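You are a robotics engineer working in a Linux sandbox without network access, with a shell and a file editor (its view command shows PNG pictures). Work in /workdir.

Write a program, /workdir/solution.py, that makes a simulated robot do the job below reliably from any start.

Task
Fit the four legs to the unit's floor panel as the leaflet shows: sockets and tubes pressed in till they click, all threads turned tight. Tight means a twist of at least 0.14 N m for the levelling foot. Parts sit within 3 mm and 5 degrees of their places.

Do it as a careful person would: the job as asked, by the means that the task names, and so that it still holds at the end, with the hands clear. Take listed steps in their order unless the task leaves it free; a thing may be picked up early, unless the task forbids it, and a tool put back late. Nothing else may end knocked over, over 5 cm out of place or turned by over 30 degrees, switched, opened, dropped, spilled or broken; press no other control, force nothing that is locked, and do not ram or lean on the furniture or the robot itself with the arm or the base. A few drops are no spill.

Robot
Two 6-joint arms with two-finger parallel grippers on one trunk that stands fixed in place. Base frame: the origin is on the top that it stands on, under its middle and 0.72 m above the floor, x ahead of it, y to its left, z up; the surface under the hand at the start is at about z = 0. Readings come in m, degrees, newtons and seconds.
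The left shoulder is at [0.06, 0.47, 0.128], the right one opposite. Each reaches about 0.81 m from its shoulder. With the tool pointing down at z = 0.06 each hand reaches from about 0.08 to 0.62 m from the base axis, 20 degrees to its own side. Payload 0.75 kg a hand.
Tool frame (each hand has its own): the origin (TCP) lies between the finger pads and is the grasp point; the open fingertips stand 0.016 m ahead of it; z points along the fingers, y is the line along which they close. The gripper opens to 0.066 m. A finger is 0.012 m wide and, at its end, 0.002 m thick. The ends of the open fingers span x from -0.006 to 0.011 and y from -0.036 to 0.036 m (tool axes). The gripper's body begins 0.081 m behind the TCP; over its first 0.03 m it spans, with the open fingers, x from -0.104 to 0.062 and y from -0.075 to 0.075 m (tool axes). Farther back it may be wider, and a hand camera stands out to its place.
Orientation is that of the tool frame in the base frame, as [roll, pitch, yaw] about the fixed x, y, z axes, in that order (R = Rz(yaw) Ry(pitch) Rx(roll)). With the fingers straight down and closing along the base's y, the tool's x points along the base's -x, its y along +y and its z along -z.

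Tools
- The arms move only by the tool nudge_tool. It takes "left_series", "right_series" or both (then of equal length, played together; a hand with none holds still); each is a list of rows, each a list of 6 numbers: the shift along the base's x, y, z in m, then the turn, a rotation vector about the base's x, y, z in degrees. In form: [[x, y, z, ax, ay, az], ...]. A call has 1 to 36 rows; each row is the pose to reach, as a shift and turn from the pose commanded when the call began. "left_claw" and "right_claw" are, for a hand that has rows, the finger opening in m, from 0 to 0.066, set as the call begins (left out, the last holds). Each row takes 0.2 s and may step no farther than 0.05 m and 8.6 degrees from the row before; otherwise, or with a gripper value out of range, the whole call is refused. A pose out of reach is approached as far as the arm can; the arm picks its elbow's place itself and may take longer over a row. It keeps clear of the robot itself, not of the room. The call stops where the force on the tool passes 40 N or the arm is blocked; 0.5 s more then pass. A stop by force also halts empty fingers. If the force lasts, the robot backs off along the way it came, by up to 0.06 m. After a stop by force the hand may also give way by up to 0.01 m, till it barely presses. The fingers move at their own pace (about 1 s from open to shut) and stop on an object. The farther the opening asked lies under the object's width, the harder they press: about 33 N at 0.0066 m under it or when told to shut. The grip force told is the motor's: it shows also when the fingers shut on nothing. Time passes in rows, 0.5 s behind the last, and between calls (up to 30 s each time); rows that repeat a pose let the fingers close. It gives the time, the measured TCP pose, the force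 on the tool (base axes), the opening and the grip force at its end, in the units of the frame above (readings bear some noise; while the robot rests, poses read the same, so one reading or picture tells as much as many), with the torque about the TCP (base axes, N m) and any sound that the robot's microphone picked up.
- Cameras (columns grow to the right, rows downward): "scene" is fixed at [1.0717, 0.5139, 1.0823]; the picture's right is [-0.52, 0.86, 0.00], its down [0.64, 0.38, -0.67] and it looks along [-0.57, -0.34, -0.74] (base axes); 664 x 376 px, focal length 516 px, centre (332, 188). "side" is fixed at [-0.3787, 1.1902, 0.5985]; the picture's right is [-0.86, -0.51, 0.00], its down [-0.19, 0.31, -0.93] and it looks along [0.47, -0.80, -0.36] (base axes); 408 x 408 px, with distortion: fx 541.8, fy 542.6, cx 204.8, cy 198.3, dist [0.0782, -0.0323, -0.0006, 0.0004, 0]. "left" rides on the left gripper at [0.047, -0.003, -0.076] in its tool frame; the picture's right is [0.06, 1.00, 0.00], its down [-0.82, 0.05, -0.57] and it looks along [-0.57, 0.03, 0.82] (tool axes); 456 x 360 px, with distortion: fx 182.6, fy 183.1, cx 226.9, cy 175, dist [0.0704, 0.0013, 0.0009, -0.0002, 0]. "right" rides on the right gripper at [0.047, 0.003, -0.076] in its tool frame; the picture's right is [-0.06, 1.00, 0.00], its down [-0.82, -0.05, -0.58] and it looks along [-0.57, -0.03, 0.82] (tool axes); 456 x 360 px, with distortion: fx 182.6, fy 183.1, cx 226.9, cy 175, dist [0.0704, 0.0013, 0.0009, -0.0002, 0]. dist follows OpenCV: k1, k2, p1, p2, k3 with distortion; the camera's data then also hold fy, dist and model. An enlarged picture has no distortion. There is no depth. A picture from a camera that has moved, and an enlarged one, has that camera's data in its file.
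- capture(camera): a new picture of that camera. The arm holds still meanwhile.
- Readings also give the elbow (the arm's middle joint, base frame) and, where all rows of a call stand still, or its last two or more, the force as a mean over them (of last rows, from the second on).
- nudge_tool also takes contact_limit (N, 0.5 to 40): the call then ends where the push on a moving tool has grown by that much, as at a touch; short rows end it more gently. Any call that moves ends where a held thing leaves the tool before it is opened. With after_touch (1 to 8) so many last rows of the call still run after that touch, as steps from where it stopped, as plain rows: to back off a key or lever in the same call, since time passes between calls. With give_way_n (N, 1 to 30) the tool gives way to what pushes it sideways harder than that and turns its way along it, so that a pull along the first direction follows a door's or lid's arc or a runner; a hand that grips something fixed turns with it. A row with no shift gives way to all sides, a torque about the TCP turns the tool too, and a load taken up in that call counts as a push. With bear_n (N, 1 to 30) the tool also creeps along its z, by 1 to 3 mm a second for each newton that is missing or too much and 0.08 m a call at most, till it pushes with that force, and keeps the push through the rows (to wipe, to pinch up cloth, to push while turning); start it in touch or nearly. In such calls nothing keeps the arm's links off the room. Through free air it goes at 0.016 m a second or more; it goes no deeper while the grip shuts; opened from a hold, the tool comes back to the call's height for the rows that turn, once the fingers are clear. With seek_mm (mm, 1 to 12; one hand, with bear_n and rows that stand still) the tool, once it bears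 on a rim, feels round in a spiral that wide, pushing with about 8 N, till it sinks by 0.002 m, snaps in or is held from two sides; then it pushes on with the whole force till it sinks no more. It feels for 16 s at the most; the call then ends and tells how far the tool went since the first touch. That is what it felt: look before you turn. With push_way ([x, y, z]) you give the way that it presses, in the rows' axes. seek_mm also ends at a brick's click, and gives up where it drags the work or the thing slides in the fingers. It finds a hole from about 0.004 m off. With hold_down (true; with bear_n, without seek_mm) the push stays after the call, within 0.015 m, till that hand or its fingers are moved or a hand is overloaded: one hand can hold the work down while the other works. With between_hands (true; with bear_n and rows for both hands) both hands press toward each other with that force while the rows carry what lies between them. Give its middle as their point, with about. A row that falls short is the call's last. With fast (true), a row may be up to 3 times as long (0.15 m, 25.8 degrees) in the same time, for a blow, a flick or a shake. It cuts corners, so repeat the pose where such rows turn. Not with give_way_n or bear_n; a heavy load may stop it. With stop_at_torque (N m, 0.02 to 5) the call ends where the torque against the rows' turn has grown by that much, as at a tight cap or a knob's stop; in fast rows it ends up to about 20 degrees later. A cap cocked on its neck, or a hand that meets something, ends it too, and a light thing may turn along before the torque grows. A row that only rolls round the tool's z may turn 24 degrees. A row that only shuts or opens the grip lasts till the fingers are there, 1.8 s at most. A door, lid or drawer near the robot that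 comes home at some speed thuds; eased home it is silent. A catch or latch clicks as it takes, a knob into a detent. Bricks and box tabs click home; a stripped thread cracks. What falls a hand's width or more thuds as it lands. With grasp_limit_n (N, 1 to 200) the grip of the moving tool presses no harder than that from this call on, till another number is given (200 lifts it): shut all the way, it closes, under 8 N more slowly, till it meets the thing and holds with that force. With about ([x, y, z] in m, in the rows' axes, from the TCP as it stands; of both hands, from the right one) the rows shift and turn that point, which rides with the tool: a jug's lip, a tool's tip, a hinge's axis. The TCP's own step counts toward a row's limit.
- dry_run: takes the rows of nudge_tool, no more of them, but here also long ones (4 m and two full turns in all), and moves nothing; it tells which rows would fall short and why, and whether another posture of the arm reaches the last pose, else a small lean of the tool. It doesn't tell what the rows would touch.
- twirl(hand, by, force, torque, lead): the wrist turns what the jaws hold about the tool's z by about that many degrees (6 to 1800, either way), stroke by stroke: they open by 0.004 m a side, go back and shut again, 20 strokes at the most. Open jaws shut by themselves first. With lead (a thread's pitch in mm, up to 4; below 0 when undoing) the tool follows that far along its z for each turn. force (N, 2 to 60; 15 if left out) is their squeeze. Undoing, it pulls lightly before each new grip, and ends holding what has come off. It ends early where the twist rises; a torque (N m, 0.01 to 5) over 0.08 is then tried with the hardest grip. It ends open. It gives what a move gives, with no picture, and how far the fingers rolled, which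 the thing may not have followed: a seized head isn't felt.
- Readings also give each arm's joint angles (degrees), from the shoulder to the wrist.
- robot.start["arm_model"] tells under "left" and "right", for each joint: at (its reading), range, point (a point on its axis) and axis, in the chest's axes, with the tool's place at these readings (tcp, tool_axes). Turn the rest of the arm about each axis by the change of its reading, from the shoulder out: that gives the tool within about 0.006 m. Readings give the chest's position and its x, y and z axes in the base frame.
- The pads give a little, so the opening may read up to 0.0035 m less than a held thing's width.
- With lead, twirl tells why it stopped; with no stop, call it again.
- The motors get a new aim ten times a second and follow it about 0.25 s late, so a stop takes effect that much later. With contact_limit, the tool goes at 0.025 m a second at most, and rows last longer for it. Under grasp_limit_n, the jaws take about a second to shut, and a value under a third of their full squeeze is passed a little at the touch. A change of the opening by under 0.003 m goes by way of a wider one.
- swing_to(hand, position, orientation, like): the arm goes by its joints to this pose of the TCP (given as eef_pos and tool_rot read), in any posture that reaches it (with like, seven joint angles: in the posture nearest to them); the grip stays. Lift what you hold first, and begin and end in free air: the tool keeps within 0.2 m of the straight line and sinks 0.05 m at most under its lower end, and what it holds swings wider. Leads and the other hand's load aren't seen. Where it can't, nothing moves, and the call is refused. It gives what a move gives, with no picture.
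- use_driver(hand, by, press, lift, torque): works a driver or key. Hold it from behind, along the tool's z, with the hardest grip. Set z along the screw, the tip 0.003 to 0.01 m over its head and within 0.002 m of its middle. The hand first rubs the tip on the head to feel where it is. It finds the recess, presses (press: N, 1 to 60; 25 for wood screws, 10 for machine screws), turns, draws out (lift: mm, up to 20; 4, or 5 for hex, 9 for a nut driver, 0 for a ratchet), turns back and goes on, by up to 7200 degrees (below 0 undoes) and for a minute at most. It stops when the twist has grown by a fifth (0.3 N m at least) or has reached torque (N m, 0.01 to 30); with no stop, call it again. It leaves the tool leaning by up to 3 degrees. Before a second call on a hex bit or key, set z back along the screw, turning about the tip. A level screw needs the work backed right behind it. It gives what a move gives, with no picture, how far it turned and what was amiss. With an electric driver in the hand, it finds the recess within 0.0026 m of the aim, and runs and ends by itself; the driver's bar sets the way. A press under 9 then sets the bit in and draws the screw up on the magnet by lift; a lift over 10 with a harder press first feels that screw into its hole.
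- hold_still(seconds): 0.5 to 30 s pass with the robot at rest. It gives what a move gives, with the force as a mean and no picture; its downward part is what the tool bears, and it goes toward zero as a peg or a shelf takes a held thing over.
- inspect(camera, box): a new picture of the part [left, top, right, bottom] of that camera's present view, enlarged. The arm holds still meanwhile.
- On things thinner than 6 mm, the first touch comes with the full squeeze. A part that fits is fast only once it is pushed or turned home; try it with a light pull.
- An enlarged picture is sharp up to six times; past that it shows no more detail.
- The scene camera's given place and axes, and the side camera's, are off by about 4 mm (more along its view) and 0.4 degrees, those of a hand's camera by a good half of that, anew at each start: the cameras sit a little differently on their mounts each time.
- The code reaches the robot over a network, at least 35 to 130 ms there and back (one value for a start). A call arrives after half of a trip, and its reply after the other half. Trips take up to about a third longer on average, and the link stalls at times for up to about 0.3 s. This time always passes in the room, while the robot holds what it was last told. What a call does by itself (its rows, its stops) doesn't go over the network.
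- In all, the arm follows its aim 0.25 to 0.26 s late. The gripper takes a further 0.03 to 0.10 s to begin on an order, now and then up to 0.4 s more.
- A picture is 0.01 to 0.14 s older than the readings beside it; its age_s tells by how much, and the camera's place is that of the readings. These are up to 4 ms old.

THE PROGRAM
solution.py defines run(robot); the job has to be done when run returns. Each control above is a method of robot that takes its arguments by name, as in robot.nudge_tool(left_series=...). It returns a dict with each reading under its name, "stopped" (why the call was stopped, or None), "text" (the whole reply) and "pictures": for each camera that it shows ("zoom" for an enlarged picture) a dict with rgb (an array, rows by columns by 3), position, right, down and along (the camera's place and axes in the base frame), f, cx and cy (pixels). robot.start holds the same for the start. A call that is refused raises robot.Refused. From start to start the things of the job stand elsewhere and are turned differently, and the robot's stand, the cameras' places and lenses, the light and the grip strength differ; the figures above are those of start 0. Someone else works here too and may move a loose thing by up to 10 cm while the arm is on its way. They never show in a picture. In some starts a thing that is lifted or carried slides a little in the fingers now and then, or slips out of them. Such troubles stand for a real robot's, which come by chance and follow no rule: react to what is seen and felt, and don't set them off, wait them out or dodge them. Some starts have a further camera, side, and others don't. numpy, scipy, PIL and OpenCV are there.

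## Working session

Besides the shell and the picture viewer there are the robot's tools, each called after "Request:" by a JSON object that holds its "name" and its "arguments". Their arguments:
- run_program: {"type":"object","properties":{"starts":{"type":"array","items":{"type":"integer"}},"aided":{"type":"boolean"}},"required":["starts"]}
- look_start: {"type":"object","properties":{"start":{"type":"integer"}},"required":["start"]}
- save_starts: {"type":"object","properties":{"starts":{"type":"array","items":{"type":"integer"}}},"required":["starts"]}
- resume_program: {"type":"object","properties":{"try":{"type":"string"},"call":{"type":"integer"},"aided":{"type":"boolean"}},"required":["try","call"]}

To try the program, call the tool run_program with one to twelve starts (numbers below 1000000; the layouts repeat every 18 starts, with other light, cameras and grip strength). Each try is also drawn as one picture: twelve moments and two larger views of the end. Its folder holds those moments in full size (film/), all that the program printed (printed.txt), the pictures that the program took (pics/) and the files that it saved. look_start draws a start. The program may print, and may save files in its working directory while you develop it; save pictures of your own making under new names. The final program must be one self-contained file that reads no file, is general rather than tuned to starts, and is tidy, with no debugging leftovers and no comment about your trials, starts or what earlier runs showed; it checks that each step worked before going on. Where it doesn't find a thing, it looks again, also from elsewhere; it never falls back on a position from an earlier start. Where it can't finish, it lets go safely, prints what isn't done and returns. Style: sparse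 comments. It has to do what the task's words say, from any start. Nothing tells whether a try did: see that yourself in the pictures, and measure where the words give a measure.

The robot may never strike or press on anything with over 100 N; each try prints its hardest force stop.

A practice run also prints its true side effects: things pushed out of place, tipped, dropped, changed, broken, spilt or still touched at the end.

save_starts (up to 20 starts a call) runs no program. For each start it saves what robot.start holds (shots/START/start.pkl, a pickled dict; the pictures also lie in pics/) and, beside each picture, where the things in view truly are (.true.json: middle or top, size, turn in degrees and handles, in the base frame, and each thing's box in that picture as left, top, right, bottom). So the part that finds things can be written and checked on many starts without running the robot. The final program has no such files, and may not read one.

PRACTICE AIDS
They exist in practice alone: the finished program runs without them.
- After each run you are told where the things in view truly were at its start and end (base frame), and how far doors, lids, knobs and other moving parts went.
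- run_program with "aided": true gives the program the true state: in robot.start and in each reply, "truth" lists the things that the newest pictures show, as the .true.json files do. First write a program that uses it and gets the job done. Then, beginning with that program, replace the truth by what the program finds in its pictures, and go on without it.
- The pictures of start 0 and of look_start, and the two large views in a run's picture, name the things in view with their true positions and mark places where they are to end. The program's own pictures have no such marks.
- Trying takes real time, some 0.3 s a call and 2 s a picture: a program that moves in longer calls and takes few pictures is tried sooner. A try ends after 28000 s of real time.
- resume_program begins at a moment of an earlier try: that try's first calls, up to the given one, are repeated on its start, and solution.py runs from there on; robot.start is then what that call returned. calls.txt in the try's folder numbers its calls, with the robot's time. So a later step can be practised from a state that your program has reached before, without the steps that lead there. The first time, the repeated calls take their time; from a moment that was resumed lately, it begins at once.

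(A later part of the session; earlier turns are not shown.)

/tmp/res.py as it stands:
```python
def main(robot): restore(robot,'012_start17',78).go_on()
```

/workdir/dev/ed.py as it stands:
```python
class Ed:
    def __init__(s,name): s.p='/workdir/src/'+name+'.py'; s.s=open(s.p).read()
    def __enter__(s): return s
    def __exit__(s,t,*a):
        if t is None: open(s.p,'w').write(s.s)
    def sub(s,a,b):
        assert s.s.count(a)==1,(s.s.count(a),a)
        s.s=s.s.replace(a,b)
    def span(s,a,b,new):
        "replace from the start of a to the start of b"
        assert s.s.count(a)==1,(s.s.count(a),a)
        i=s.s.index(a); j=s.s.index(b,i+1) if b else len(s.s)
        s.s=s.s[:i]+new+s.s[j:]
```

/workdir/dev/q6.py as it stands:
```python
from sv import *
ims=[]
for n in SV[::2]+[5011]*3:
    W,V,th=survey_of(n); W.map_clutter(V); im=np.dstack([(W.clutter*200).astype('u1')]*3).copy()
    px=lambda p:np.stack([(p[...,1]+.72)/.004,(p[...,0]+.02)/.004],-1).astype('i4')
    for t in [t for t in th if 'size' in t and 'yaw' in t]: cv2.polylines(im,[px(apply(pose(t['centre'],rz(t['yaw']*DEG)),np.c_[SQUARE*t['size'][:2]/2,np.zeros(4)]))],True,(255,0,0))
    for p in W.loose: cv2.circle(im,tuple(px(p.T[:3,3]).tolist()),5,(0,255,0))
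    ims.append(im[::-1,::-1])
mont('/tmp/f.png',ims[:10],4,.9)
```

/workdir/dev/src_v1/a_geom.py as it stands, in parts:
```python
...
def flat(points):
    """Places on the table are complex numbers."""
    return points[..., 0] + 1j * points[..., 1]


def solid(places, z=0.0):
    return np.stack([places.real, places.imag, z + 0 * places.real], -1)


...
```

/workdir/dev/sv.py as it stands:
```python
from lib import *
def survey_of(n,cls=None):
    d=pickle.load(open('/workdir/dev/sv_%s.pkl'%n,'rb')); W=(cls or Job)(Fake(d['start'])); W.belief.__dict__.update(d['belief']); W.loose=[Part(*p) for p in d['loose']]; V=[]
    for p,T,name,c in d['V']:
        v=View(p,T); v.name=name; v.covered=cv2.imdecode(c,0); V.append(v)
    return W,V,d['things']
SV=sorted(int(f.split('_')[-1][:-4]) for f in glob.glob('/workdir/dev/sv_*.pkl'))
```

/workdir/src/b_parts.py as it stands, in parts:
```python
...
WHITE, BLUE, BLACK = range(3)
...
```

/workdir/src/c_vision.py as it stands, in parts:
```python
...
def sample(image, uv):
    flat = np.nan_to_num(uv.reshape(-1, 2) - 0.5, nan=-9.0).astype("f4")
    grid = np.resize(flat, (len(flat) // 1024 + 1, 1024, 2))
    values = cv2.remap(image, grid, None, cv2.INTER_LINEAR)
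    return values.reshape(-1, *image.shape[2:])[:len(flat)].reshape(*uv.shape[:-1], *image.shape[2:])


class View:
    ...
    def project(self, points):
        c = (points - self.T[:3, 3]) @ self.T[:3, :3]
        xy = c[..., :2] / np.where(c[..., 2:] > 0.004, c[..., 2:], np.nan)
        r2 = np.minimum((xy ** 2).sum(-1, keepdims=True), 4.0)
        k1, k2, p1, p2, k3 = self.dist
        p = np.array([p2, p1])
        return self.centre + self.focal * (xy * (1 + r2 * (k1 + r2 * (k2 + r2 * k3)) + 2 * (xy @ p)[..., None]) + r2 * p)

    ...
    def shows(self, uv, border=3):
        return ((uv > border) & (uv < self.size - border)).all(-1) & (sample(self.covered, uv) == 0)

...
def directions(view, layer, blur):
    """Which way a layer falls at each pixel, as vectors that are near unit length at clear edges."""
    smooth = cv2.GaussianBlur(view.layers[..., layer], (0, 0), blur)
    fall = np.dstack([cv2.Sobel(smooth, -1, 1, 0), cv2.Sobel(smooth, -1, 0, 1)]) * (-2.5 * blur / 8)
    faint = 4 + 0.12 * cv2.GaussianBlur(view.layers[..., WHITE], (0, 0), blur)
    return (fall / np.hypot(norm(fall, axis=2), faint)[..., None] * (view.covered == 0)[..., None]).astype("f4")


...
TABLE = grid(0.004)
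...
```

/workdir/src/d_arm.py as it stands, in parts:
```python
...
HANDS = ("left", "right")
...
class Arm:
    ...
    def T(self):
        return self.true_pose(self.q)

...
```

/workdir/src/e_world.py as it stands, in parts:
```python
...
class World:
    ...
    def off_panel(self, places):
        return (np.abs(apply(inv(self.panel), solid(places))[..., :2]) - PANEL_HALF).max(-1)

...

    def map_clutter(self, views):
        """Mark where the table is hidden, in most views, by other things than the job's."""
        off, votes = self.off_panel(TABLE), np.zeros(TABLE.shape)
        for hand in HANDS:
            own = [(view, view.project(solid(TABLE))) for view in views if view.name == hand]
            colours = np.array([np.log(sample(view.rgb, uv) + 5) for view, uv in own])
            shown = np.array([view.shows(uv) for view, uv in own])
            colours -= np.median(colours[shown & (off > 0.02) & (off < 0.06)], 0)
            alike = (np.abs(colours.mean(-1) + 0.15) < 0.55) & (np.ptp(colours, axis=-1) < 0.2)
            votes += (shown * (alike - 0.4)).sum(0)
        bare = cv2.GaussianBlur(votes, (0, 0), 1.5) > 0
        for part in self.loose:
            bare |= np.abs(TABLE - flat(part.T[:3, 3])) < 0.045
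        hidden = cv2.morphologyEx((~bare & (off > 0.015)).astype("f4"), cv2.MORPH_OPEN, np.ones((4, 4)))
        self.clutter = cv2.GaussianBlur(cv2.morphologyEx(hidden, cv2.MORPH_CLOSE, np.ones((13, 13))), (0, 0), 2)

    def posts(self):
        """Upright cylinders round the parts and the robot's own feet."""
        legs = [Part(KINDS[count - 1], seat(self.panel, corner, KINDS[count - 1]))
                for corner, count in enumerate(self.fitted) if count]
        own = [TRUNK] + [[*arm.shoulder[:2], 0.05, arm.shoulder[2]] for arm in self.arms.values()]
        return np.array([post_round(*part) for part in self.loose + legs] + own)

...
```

View /tmp/f.png

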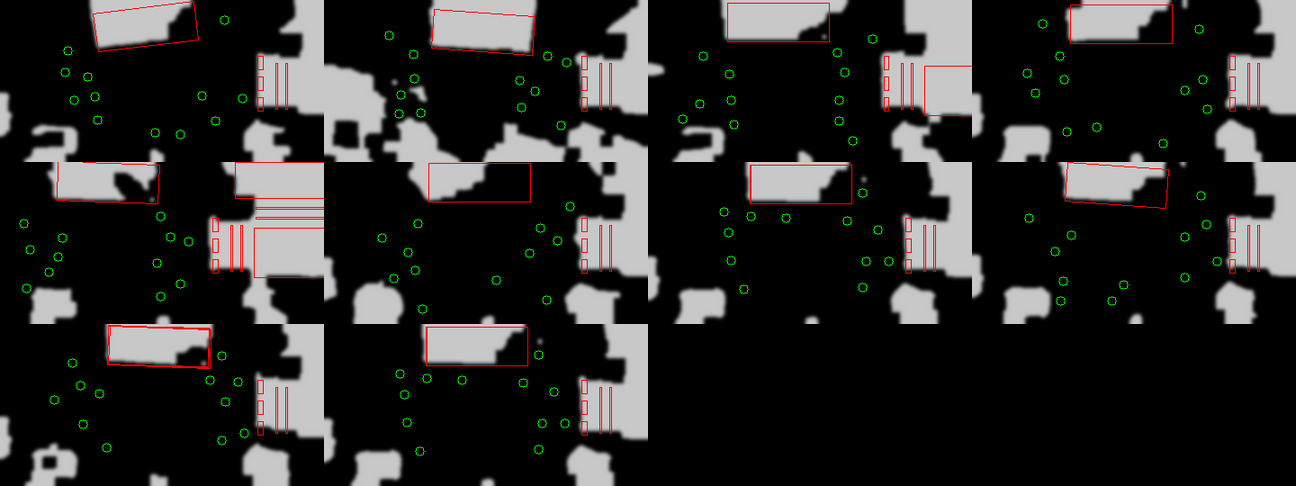

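```bash
cd /workdir/dev; python3 - <<'E'
from ed import Ed
with Ed('e_world') as e:
    e.span('    def map_clutter(','    def posts(','''    def map_clutter(self, views):
        """Mark where the table is hidden by other things than the job's: bare table is plain and of one colour."""
        off, votes = self.off_panel(TABLE), np.zeros(TABLE.shape)
        for hand in HANDS:
            own = [(view, view.project(solid(TABLE))) for view in views if view.name == hand]
            colours = np.array([np.log(sample(view.rgb, uv) + 5) for view, uv in own])
            shown = np.array([view.shows(uv) for view, uv in own])
            plain = np.array([sample(cv2.dilate(norm(directions(view, WHITE, 1.0), axis=2), None), uv) < 0.5 for view, uv in own])
            colours -= np.median(colours[shown & (off > 0.02) & (off < 0.06)], 0)
            for alike in shown & plain & (np.abs(colours.mean(-1) + 0.2) < 0.6) & (np.ptp(colours, axis=-1) < 0.2):
                votes += cv2.morphologyEx(alike.astype("u1"), cv2.MORPH_OPEN, np.ones((11, 11)))
            votes -= 0.15 * shown.sum(0)
        for part in self.loose:
            votes[np.abs(TABLE - flat(part.T[:3, 3])) < 0.045] = 1
        hidden = cv2.morphologyEx(((votes <= 0) & (off > 0.015)).astype("f4"), cv2.MORPH_OPEN, np.ones((4, 4)))
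        self.clutter = cv2.GaussianBlur(cv2.morphologyEx(hidden, cv2.MORPH_CLOSE, np.ones((17, 17))), (0, 0), 2)

''')
E
rm /tmp/f.png; python3 q6.py
```

```text
(no output)
```

View /tmp/f.png

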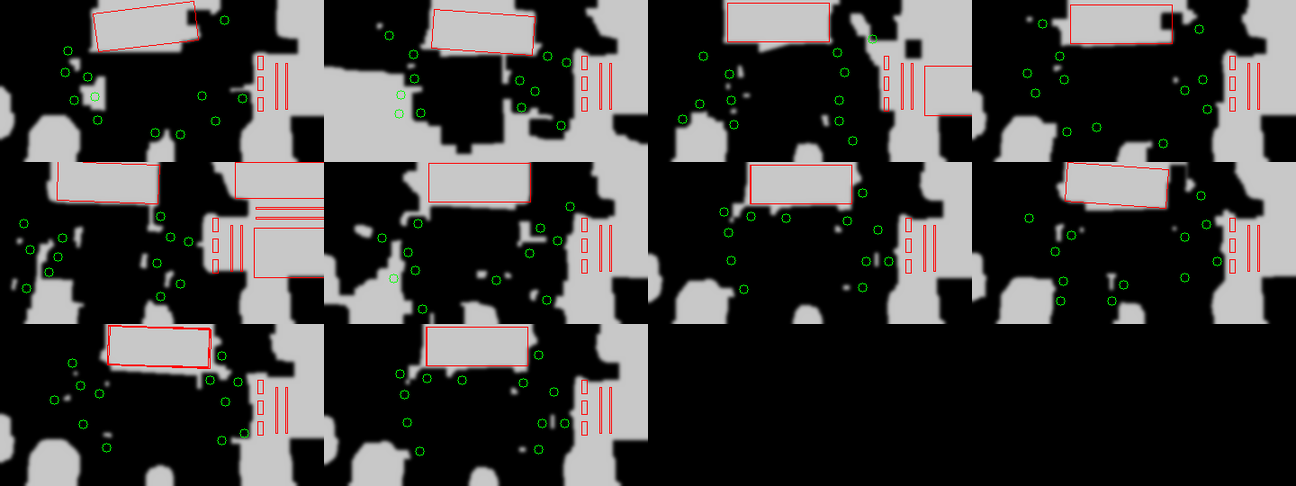

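```bash
cd /workdir && ls . src dev && cat build.sh res.sh && wc -l src/*
```

```text
.:
build.sh
dev
mont.py
pics
res.sh
runs
shots
solution.py
src
start0

dev:
cmp.py
collect.py
cover.py
dims.py
dims2.py
dl.py
e1.py
e2.py
e3.py
e4.py
e5.py
e6.py
e7.py
e8.py
e9.py
ed.py
endchk.py
ff.py
fing.py
fing2.py
fing3.py
fits_014_start20.pkl
fits_014_start22.pkl
fits_014_start24.pkl
fits_014_start26.pkl
fits_014_start27.pkl
fits_014_start28.pkl
fits_014_start30.pkl
fits_014_start33.pkl
held.py
kin0.py
lay.py
lib.py
logwrap.py
mv.py
mv2.py
mv3.py
mv4.py
nz.py
pic.py
pnp0.py
prep.py
q1.py
q2.py
q3.py
q4.py
q5.py
q6.py
rings.py
rp5.py
rp6.py
src_v1
stiff.py
stiff2.py
sv.py
sv_10008.pkl
sv_1012.pkl
sv_20.pkl
sv_2006.pkl
sv_22.pkl
sv_24.pkl
sv_26.pkl
sv_27.pkl
sv_28.pkl
sv_30.pkl
sv_3007.pkl
sv_33.pkl
sv_4001.pkl
sv_5011.pkl
sv_6005.pkl
sv_7015.pkl
sv_8006.pkl
sv_9016.pkl
t1.py
tdet.py
tm.py
tpanel.py
tr.py
z1.py
z2.py
z3.py
z4.py
z5.py

src:
a_geom.py
b_parts.py
c_vision.py
d_arm.py
e_world.py
f_job.py
#!/bin/bash
# build.sh [final | extra files]
cd /workdir
if [ "$1" = final ]; then cat src/*.py | grep -v '#D$' > solution.py; else cat src/*.py dev/logwrap.py "$@" > solution.py; fi
python3 -c "import solution"
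#!/bin/bash
echo "def main(robot): restore(robot,'$1',$2).go_on()" > /tmp/res.py; /workdir/build.sh /tmp/res.py
  102 src/a_geom.py
   71 src/b_parts.py
  285 src/c_vision.py
  262 src/d_arm.py
  141 src/e_world.py
  464 src/f_job.py
 1325 total
```

```bash
cd /workdir && cat src/a_geom.py src/b_parts.py src/d_arm.py
```

```text
from collections import namedtuple
from itertools import permutations, product

import cv2
import numpy as np
from numpy.linalg import inv, norm

DEG = np.pi / 180
MM = 1e-3
UP = np.array([0.0, 0.0, 1.0])
DOWNWARD = np.diag([-1.0, 1.0, -1.0])


# Geometry

def turn(v):
    return cv2.Rodrigues(np.asarray(v, float))[0]


def rx(a):
    return turn([a, 0, 0])


def ry(a):
    return turn([0, a, 0])


def rz(a):
    return turn([0, 0, a])


def turn_vector(R):
    v = np.array([R[2, 1] - R[1, 2], R[0, 2] - R[2, 0], R[1, 0] - R[0, 1]]) / 2
    return v if np.trace(R) > 2.9999 else cv2.Rodrigues(np.ascontiguousarray(R))[0].ravel()


def turn_onto(a, b):
    v = np.cross(a, b)
    return turn(v / max(norm(v), 1e-12) * np.arctan2(norm(v), a @ b))


def wrap(a, period=2 * np.pi):
    return (a + period / 2) % period - period / 2


def pose(p=(0, 0, 0), R=np.eye(3)):
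    T = np.eye(4)
    T[:3, :3], T[:3, 3] = R, p
    return T


def raised(T, dz):
    return pose(UP * dz) @ T


def apply(T, points):
    return points @ T[:3, :3].T + T[:3, 3]


def moved(T, x):
    return pose(T[:3, 3] + x[:3], turn(x[3:]) @ T[:3, :3])


def between(A, B):
    """The shift and turn that take pose A to pose B."""
    return np.r_[B[:3, 3] - A[:3, 3], turn_vector(B[:3, :3] @ A[:3, :3].T)]


def spread(xy, z, tilt, yaw):
    """Covariance of a pose, from deviations in mm and degrees."""
    return np.diag([xy * MM, xy * MM, z * MM, tilt * DEG, tilt * DEG, yaw * DEG]) ** 2


def spread_in(frame, shifts, turns, at):
    """Covariance of the pose at, which shifts (mm) and turns (degrees) along and round the frame's axes."""
    G = np.kron(np.eye(2), frame[:3, :3])
    G[:3, 3:] = np.cross(frame[:3, :3].T, at[:3, 3] - frame[:3, 3]).T
    G *= np.r_[np.multiply(shifts, MM), np.multiply(turns, DEG)]
    return G @ G.T


def tilt_of(T):
    return np.arccos(np.clip(T[2, 2], -1, 1))


def yaw_of(T):
    return np.arctan2(T[1, 0], T[0, 0])


def flat(points):
    """Places on the table are complex numbers."""
    return points[..., 0] + 1j * points[..., 1]


def solid(places, z=0.0):
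    return np.stack([places.real, places.imag, z + 0 * places.real], -1)


def flat_distance(A, B):
    return norm(A[:2, 3] - B[:2, 3])


# The parts, as convex pieces (mm); each one's origin is under its middle

SQUARE = np.array([[1, 1], [-1, 1], [-1, -1], [1, -1]])
WHITE, BLUE, BLACK = range(3)


def lathe(*profile, at=(0, 0), sides=48):
    a = np.arange(sides) * 2 * np.pi / sides
    return MM * np.vstack([np.c_[at[0] + r * np.cos(a), at[1] + r * np.sin(a), np.full(sides, z)] for r, z in profile])


def plate(half, low, high, bevel):
    inner = half - bevel
    rings = [(inner, inner, low), (inner, inner, high)]
    rings += [(x, y, z) for x, y in ((half, inner), (inner, half)) for z in (low + bevel, high - bevel)]
    return MM * np.array([[sx * x, sy * y, z] for sx, sy in SQUARE for x, y, z in rings])


PIECES = {
    "socket": [lathe((21.5, 15), (21.5, 39.6), (21.1, 40)), plate(25.8, 10, 15.6, 1)]
    + [lathe((3, 0), (4.25, 1.3), (4.25, 11), at=16 * s, sides=16) for s in SQUARE],
    "tube": [lathe((14.8, 0), (16.2, 1.5), (16.2, 24.4)), lathe((19.1, 24.4), (19.1, 28)),
             lathe((17.2, 28), (17.2, 70.4)), lathe((14.6, 70), (14.6, 88), (12.7, 90))],
    "foot": [lathe((19.2, 0), (19.2, 24)), lathe((27.3, 24), (27.3, 34.5), (26, 36))],
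}
KINDS = tuple(PIECES)
# Circles on the end faces: radius (below 0 where the inside is the brighter) and height
CIRCLES = {"socket": [(16.9, 38.2)], "tube": [(10.9, 89.8)], "foot": [(14.6, 0), (25.9, 36), (-22.05, 36)]}
SEAT = {"socket": 0.008, "tube": 0.024, "foot": 0.094}
ENTRY = {"socket": 0.010, "tube": 0.024, "foot": 0.020}
THREAD_LENGTH, PITCH = 0.013, 0.003
SHOWING = {"socket": slice(2), "tube": slice(1, 4), "foot": slice(2)}
COLOUR = {"socket": BLUE, "tube": BLACK, "foot": BLACK}
HEIGHT = {"socket": 0.040, "tube": 0.090, "foot": 0.036}
GRIP_HEIGHT = {"socket": 0.035, "tube": 0.047, "foot": 0.034}
GRIP_WIDTH = {"socket": 0.0426, "tube": 0.0344, "foot": 0.0546}

PANEL_HALF = np.array([0.182, 0.125])
PANEL_TOP = 0.018
CORNERS = SQUARE * [0.140, 0.080]
HOLES = SQUARE * 0.016
HOLE_RADIUS = 0.005

# A finger's cross sections: z, the two ends in x, the inner and outer face in y
FINGER = MM * np.array([[15.6, -2, 7.2, -0.2, 1.3], [-10, -11, 12.5, 2.6, 11.5], [-38, -21, 19, 5.6, 24],
                        [-46, -24, 25.5, 6.3, 26], [-56, -27, 23, 7, 30], [-60, -19, 19, 7, 30], [-75, -19, 15, 7, 30]])
BODY = np.array([[x, y, -0.081] for x in np.linspace(-0.104, 0.062, 9) for y in np.linspace(-0.075, 0.075, 9)])

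Part = namedtuple("Part", "kind T")


def finger_pieces(T, gap):
    rings = [[[x, gap / 2 + y, z] for x in ends for y in (inner, outer)] for z, *ends, inner, outer in FINGER]
    return [apply(T, np.vstack(pair) * [1, side, 1]) for pair in zip(rings, rings[1:]) for side in (1, -1)]


def pieces_at(kind, T):
    return [apply(T, piece) for piece in PIECES[kind]]


def post_round(kind, T):
    """An upright cylinder that holds the part: its x, y, radius and top."""
    points = np.vstack(pieces_at(kind, T))
    middle = apply(T, UP * HEIGHT[kind] / 2)
    return [*middle[:2], np.abs(flat(points - middle)).max(), points[:, 2].max()]


def seat(panel, corner, kind):
    return panel @ pose([*CORNERS[corner], SEAT[kind]])


# What is known of the arms' and cameras' errors and of the panel's place

ELBOW_OFFSET, UPPER_ARM, FOREARM, WRIST_TO_TCP = 0.05955, 0.3, 0.3, 0.2
WRIST_REACH = 0.6
STIFFNESS = np.array([60, 240, 230, 25, 80, 10])
HANDS = ("left", "right")
OPEN, FULL_GRIP = 0.066, 200


class Belief:
    """A Kalman filter over named groups of unknowns."""

    def __init__(self):
        self.x, self.P, self.slots, self.prior = np.zeros(0), np.zeros((0, 0)), {}, {}

    def add(self, name, deviations):
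        n, self.prior[name] = len(self.x), np.diag(np.square(deviations))
        self.slots[name] = slot = slice(n, n + len(deviations))
        self.x, self.P = np.pad(self.x, (0, len(deviations))), np.pad(self.P, (0, len(deviations)))
        self.P[slot, slot] = self.prior[name]

    def __getitem__(self, name):
        return self.x[self.slots[name]]

    def deviations(self, name):
        return np.sqrt(self.P.diagonal()[self.slots[name]])

    def fade(self, name, keep):
        slot = self.slots[name]
        self.x[slot] *= keep
        self.P[slot] *= keep
        self.P[:, slot] *= keep
        self.P[slot, slot] += (1 - keep ** 2) * self.prior[name]

    def loosen(self, name, deviations):
        slot = self.slots[name]
        self.P[slot, slot] += np.diag(np.square(deviations))

    def slopes(self, function):
        """How the pose that function gives depends on the unknowns."""
        T, H = function(), np.zeros((6, len(self.x)))
        for i in range(len(self.x)):
            self.x[i] += 1e-4
            H[:, i] = between(T, function()) / 1e-4
            self.x[i] -= 1e-4
        return H

    def update(self, H, before, fit):
        gain = self.P @ H.T @ inv(before)
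        self.x += gain @ fit.shift
        self.P -= gain @ (before - fit.cov) @ gain.T
        self.P = (self.P + self.P.T) / 2


# Arms

class Setback(Exception):
    """A step did not work."""


class Arm:
    """One arm. Poses are true ones; its joints' errors, sag and friction are allowed for here."""

    def __init__(self, robot, hand, belief):
        self.robot, self.hand, self.belief = robot, hand, belief
        start = robot.start
        self.shoulder = np.add(start["chest position"], start["arm_model"][hand]["point"][1])
        self.signs = np.where([1, 0, 0, 1, 0, 1], np.sign(start["arm_model"][hand]["axis"][0][2]), 1)
        self.q = self.command = self.held = None
        self.push, self.clicks = 0.0, 0
        self.read(start)
        self.mount = inv(self.forward(self.q)) @ camera_pose(start["pictures"][hand])
        belief.add((hand, "joints"), np.array([1, 1, 1, 2, 2, 3]) * DEG)
        belief.add((hand, "flex"), [0.02, 0.02, 0.02, 0.003, 0.003, 0.003])
        belief.add((hand, "base"), np.sqrt(spread(2.5, 2, 0.15, 0.1).diagonal()))
        belief.add((hand, "local"), np.sqrt(spread(0.6, 0.6, 0.12, 0.12).diagonal()))
        belief.add((hand, "camera"), np.sqrt(spread(2.5, 2.5, 0.3, 0.3).diagonal()))

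    def forward(self, q):
        base = rz(q[0])
        elbow = base @ ry(q[1] + q[2])
        R = elbow @ rz(q[3]) @ ry(q[4]) @ rz(q[5])
        wrist = self.shoulder + base @ ry(q[1]) @ [ELBOW_OFFSET, 0, UPPER_ARM] + FOREARM * elbow[:, 2]
        return pose(wrist + WRIST_TO_TCP * R[:, 2], R)

    def jacobian(self, q):
        T = self.forward(q)
        return np.array([between(T, self.forward(q + 1e-4 * e)) for e in np.eye(6)]).T / 1e-4

    def wrist(self, T):
        return T[:3, 3] - WRIST_TO_TCP * T[:3, 2] - self.shoulder

    def inverse(self, T):
        w = self.wrist(T)
        upper, slant = np.hypot(ELBOW_OFFSET, UPPER_ARM), np.arctan2(ELBOW_OFFSET, UPPER_ARM)
        bend = np.arccos(np.clip((w @ w - upper ** 2 - FOREARM ** 2) / (2 * upper * FOREARM), -1, 1))
        lift = np.arctan2(norm(w[:2]), w[2]) - np.arctan2(FOREARM * np.sin(bend), upper + FOREARM * np.cos(bend))
        swing = np.arctan2(w[1], w[0])
        R = (rz(swing) @ ry(lift + bend)).T @ T[:3, :3]
        return np.array([swing, lift - slant, bend + slant, np.arctan2(R[1, 2], R[0, 2]),
                         np.arccos(np.clip(R[2, 2], -1, 1)), np.arctan2(R[2, 1], -R[2, 0])])

    @staticmethod
    def levers(q):
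        return ELBOW_OFFSET * np.cos(q[1]) + UPPER_ARM * np.sin(q[1]), FOREARM * np.sin(q[1] + q[2])

    def true_pose(self, q):
        joints, flex, base, local = (self.belief[self.hand, name] for name in ("joints", "flex", "base", "local"))
        upper, fore = self.levers(q)
        give = [flex[3] * q[0], flex[0] * upper + flex[1] * fore, flex[2] * fore, 0, flex[4] * (q[4] - 1.5), flex[5] * q[5]]
        return moved(moved(pose(), base) @ self.forward(q + joints + give), local)

    def joints_for(self, T):
        q = self.inverse(T)
        for _ in range(4):
            q = self.inverse(moved(self.forward(q), between(self.true_pose(q), T)))
        return q

    @property
    def T(self):
        return self.true_pose(self.q)

    def camera(self):
        return self.T @ moved(self.mount, self.belief[self.hand, "camera"])

    def read(self, reply):
        roll, pitch, yaw = np.radians(reply[self.hand + "_tool_rot"])
        T = pose(reply[self.hand + "_eef_pos"], rz(yaw) @ ry(pitch) @ rx(roll))
        if self.q is not None:
            way = between(self.forward(self.q), T)
            self.belief.fade((self.hand, "local"), np.exp(-norm(way[:3]) / 0.2 - norm(way[3:])))
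        q = np.radians(np.delete(reply[self.hand + "_joint angles"], 2)) * self.signs
        weights = np.array([6, 6, 6, 1, 1, 1])
        J = self.jacobian(q) * weights[:, None]
        self.q = q + inv(J.T @ J + np.eye(6)) @ J.T @ (between(self.forward(q), T) * weights)
        self.gap, self.reply = reply[self.hand + "_finger_gap"], reply
        self.clicks += any("snap" in line for line in reply["text"].splitlines() if line.startswith("heard"))

    def within_reach(self, T, held=np.eye(4)):
        """The hand's pose that puts what it holds at T, leaning toward the shoulder as far as the arm's length asks."""
        axis = np.cross(T[:3, 3] - self.shoulder, UP)
        for _ in range(180):
            if norm(self.wrist(T @ inv(held))) <= WRIST_REACH + 1e-6:
                break
            T = moved(T, np.r_[0, 0, 0, 0.25 * DEG * axis / norm(axis)])
        return T @ inv(held)

    def distance(self, T):
        return abs(flat(T[:3, 3] - self.shoulder))

    def polar(self, T):
        out = T[:3, 3] - self.shoulder
        swing = np.arctan2(out[1], out[0])
        R = rz(-swing) @ T[:3, :3]
        lean = turn_onto(-UP, R[:, 2])
        return np.r_[swing, norm(out[:2]), T[2, 3], yaw_of(lean.T @ R @ DOWNWARD), turn_vector(lean)[:2]]

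    def from_polar(self, swing, radius, z, roll=0.0, lean_x=0.0, lean_y=0.0):
        position = self.shoulder * [1, 1, 0] + rz(swing) @ [radius, 0, z]
        return pose(position, rz(swing) @ turn([lean_x, lean_y, 0]) @ rz(roll) @ DOWNWARD)

    def path(self, targets, speed):
        """Poses 0.2 s apart through the targets, round the shoulder, easing in and out."""
        knots = np.array([self.polar(T) for T in [self.T, *targets]])
        d = np.diff(knots, axis=0)
        length = np.sqrt((d[:, 0] * np.maximum(knots[1:, 1], knots[:-1, 1])) ** 2 + d[:, 1] ** 2 + d[:, 2] ** 2)
        angle = np.abs(d[:, 0] + d[:, 3]) + norm(d[:, 4:], axis=1)
        at = np.r_[0, np.cumsum(np.maximum(length / (0.2 * speed), angle / (7 * DEG)) + 1e-6)]
        rows = int(np.ceil(at[-1] + 1.6))
        pace = np.minimum(1, np.minimum(0.5 + 0.5 * np.arange(rows), 0.25 + 0.4 * np.arange(rows)[::-1]))
        times = np.cumsum(pace) / pace.sum() * at[-1]
        return [self.within_reach(self.from_polar(*(np.interp(t, at, k) for k in knots.T))) for t in times]

    def order(self, q, lead=0.0, force=0.0):
        """The pose to command for the arm to be at q, its joints moving the way of lead, pushing down with force."""
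        upper, fore = self.levers(q)
        sag = np.array([0, 0.39 + 3.2 * upper + 0.72 * fore, 0.11 + 1.53 * fore, 0, 0, 0])
        friction = np.array([0.29, 0.46 + 1.18 * upper, 0.45, 0.19, 0.17, 0.29])
        return self.forward(q + (friction * lead - sag) * DEG - (force and force * self.jacobian(q)[2] / STIFFNESS))

    def anchor(self):
        """Command the pose where the arm is, so that the command is known."""
        T = self.order(self.q)
        angles = np.arctan2(T[2, 1], T[2, 2]), -np.arcsin(T[2, 0]), yaw_of(T)
        self.read(self.robot.swing_to(hand=self.hand, position=T[:3, 3].tolist(), orientation=np.degrees(angles).tolist(),
                                      like=self.reply[self.hand + "_joint angles"]))
        self.command, self.push = T, 0.0

    def nudge(self, rows, claw=None, **options):
        """Play rows; says whether all of them were played."""
        if claw is not None:
            options[self.hand + "_claw"] = claw
        self.read(self.robot.nudge_tool(**self.series(rows), **options))
        if self.reply["stopped"] or "out of reach" in self.reply["text"]:
            self.command = None
            return False
        if self.command is not None:
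            self.command = moved(self.command, rows[-1])
        return True

    def series(self, rows):
        return {self.hand + "_series": (np.array(rows) / [1, 1, 1, DEG, DEG, DEG]).tolist()}

    def send(self, orders, claw=None):
        steps = [self.command]
        for T in orders:
            way = between(steps[-1], T)
            n = int(max(norm(way[:3]) / 0.048, norm(way[3:]) / (8.4 * DEG))) + 1
            steps += [moved(T, -way * i / n) for i in reversed(range(n))]
        del steps[0]
        while steps:
            rows = np.array([between(self.command, T) for T in steps[:36]])
            rows = rows[np.cumsum(norm(rows[:, 3:], axis=1) > 160 * DEG) == 0]
            if not self.nudge(rows, claw):
                raise Setback(f"the {self.hand} arm was stopped: {self.reply['stopped'] or 'out of reach'}")
            del steps[:len(rows)]

    def can_follow(self, targets, force=0.0):
        poses = self.path(targets, 0.2)
        Q = [self.joints_for(T) for T in poses[::-(len(poses) // 35 + 1)][::-1]]
        orders = [*map(self.order, Q), self.order(Q[-1], np.sign(Q[-1] - self.joints_for(raised(poses[-1], MM))), force)]
        return "fall short" not in self.robot.dry_run(**self.series([between(self.command, T) for T in orders]))["text"]

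    def move(self, *targets, speed=0.2, claw=None):
        self.push = 0.0
        Q = np.array([self.q] + [self.joints_for(T) for T in self.path(targets, speed)])
        orders = [self.order(Q[i], np.clip((Q[i] - Q[max(0, i - 3)]) / (0.08 * DEG), -1, 1)) for i in range(1, len(Q))]
        self.send(orders + [orders[-1], orders[-1], self.order(Q[-1])], claw)

    def settle(self, target, tolerance=0.001):
        """Take out what the last move left of its error. A stretched arm does that best coming from above."""
        aim, run_up = target, 0.008 * (norm(self.wrist(target)) > 0.56)
        for _ in range(4):
            if flat_distance(self.T, target) > tolerance or abs(self.T - target)[2, 3] > 0.002:
                dbg('   settle', between(target, self.T)[:3] * 1e3)  #D
                self.move(raised(aim, run_up), aim, speed=0.04)
                aim, tolerance = moved(aim, 0.3 * between(self.T, target)), 1.15 * tolerance

    def bear(self, target, force, rows=3):
        """Go straight to the target while the downward push on what is met there grows to the given force."""
        start, way = self.T, between(self.T, target)
        lead = np.clip((self.joints_for(raised(target, -MM)) - self.q) / (0.08 * DEG), -1, 1) * (force > 0)
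        orders = [self.order(self.joints_for(moved(start, way * share)), lead, self.push + share * (force - self.push))
                  for share in np.r_[np.arange(1, rows + 1) / rows, 1, 1]]
        self.push = force
        self.send(orders)

    def roll(self, angle, step, pitch=0.0, **options):
        """Turn the last joint alone, following a thread; says whether it went all the way."""
        n = int(abs(angle) / step) + 1
        whole = np.kron([pitch * angle / (2 * np.pi), angle], self.command[:3, 2])
        return self.nudge([whole * (i + 1) / n for i in range(n)], **options)

    def grip(self, opening, force=FULL_GRIP):
        self.nudge([np.zeros(6)], opening, grasp_limit_n=force)

    def back_off(self, height):
        """Rise from wherever a stop has left the arm."""
        T = self.forward(self.q)
        way = between(T, self.within_reach(raised(T, height)))
        self.nudge([way * share for share in np.linspace(0.2, 1, 5)])
        self.anchor()
```

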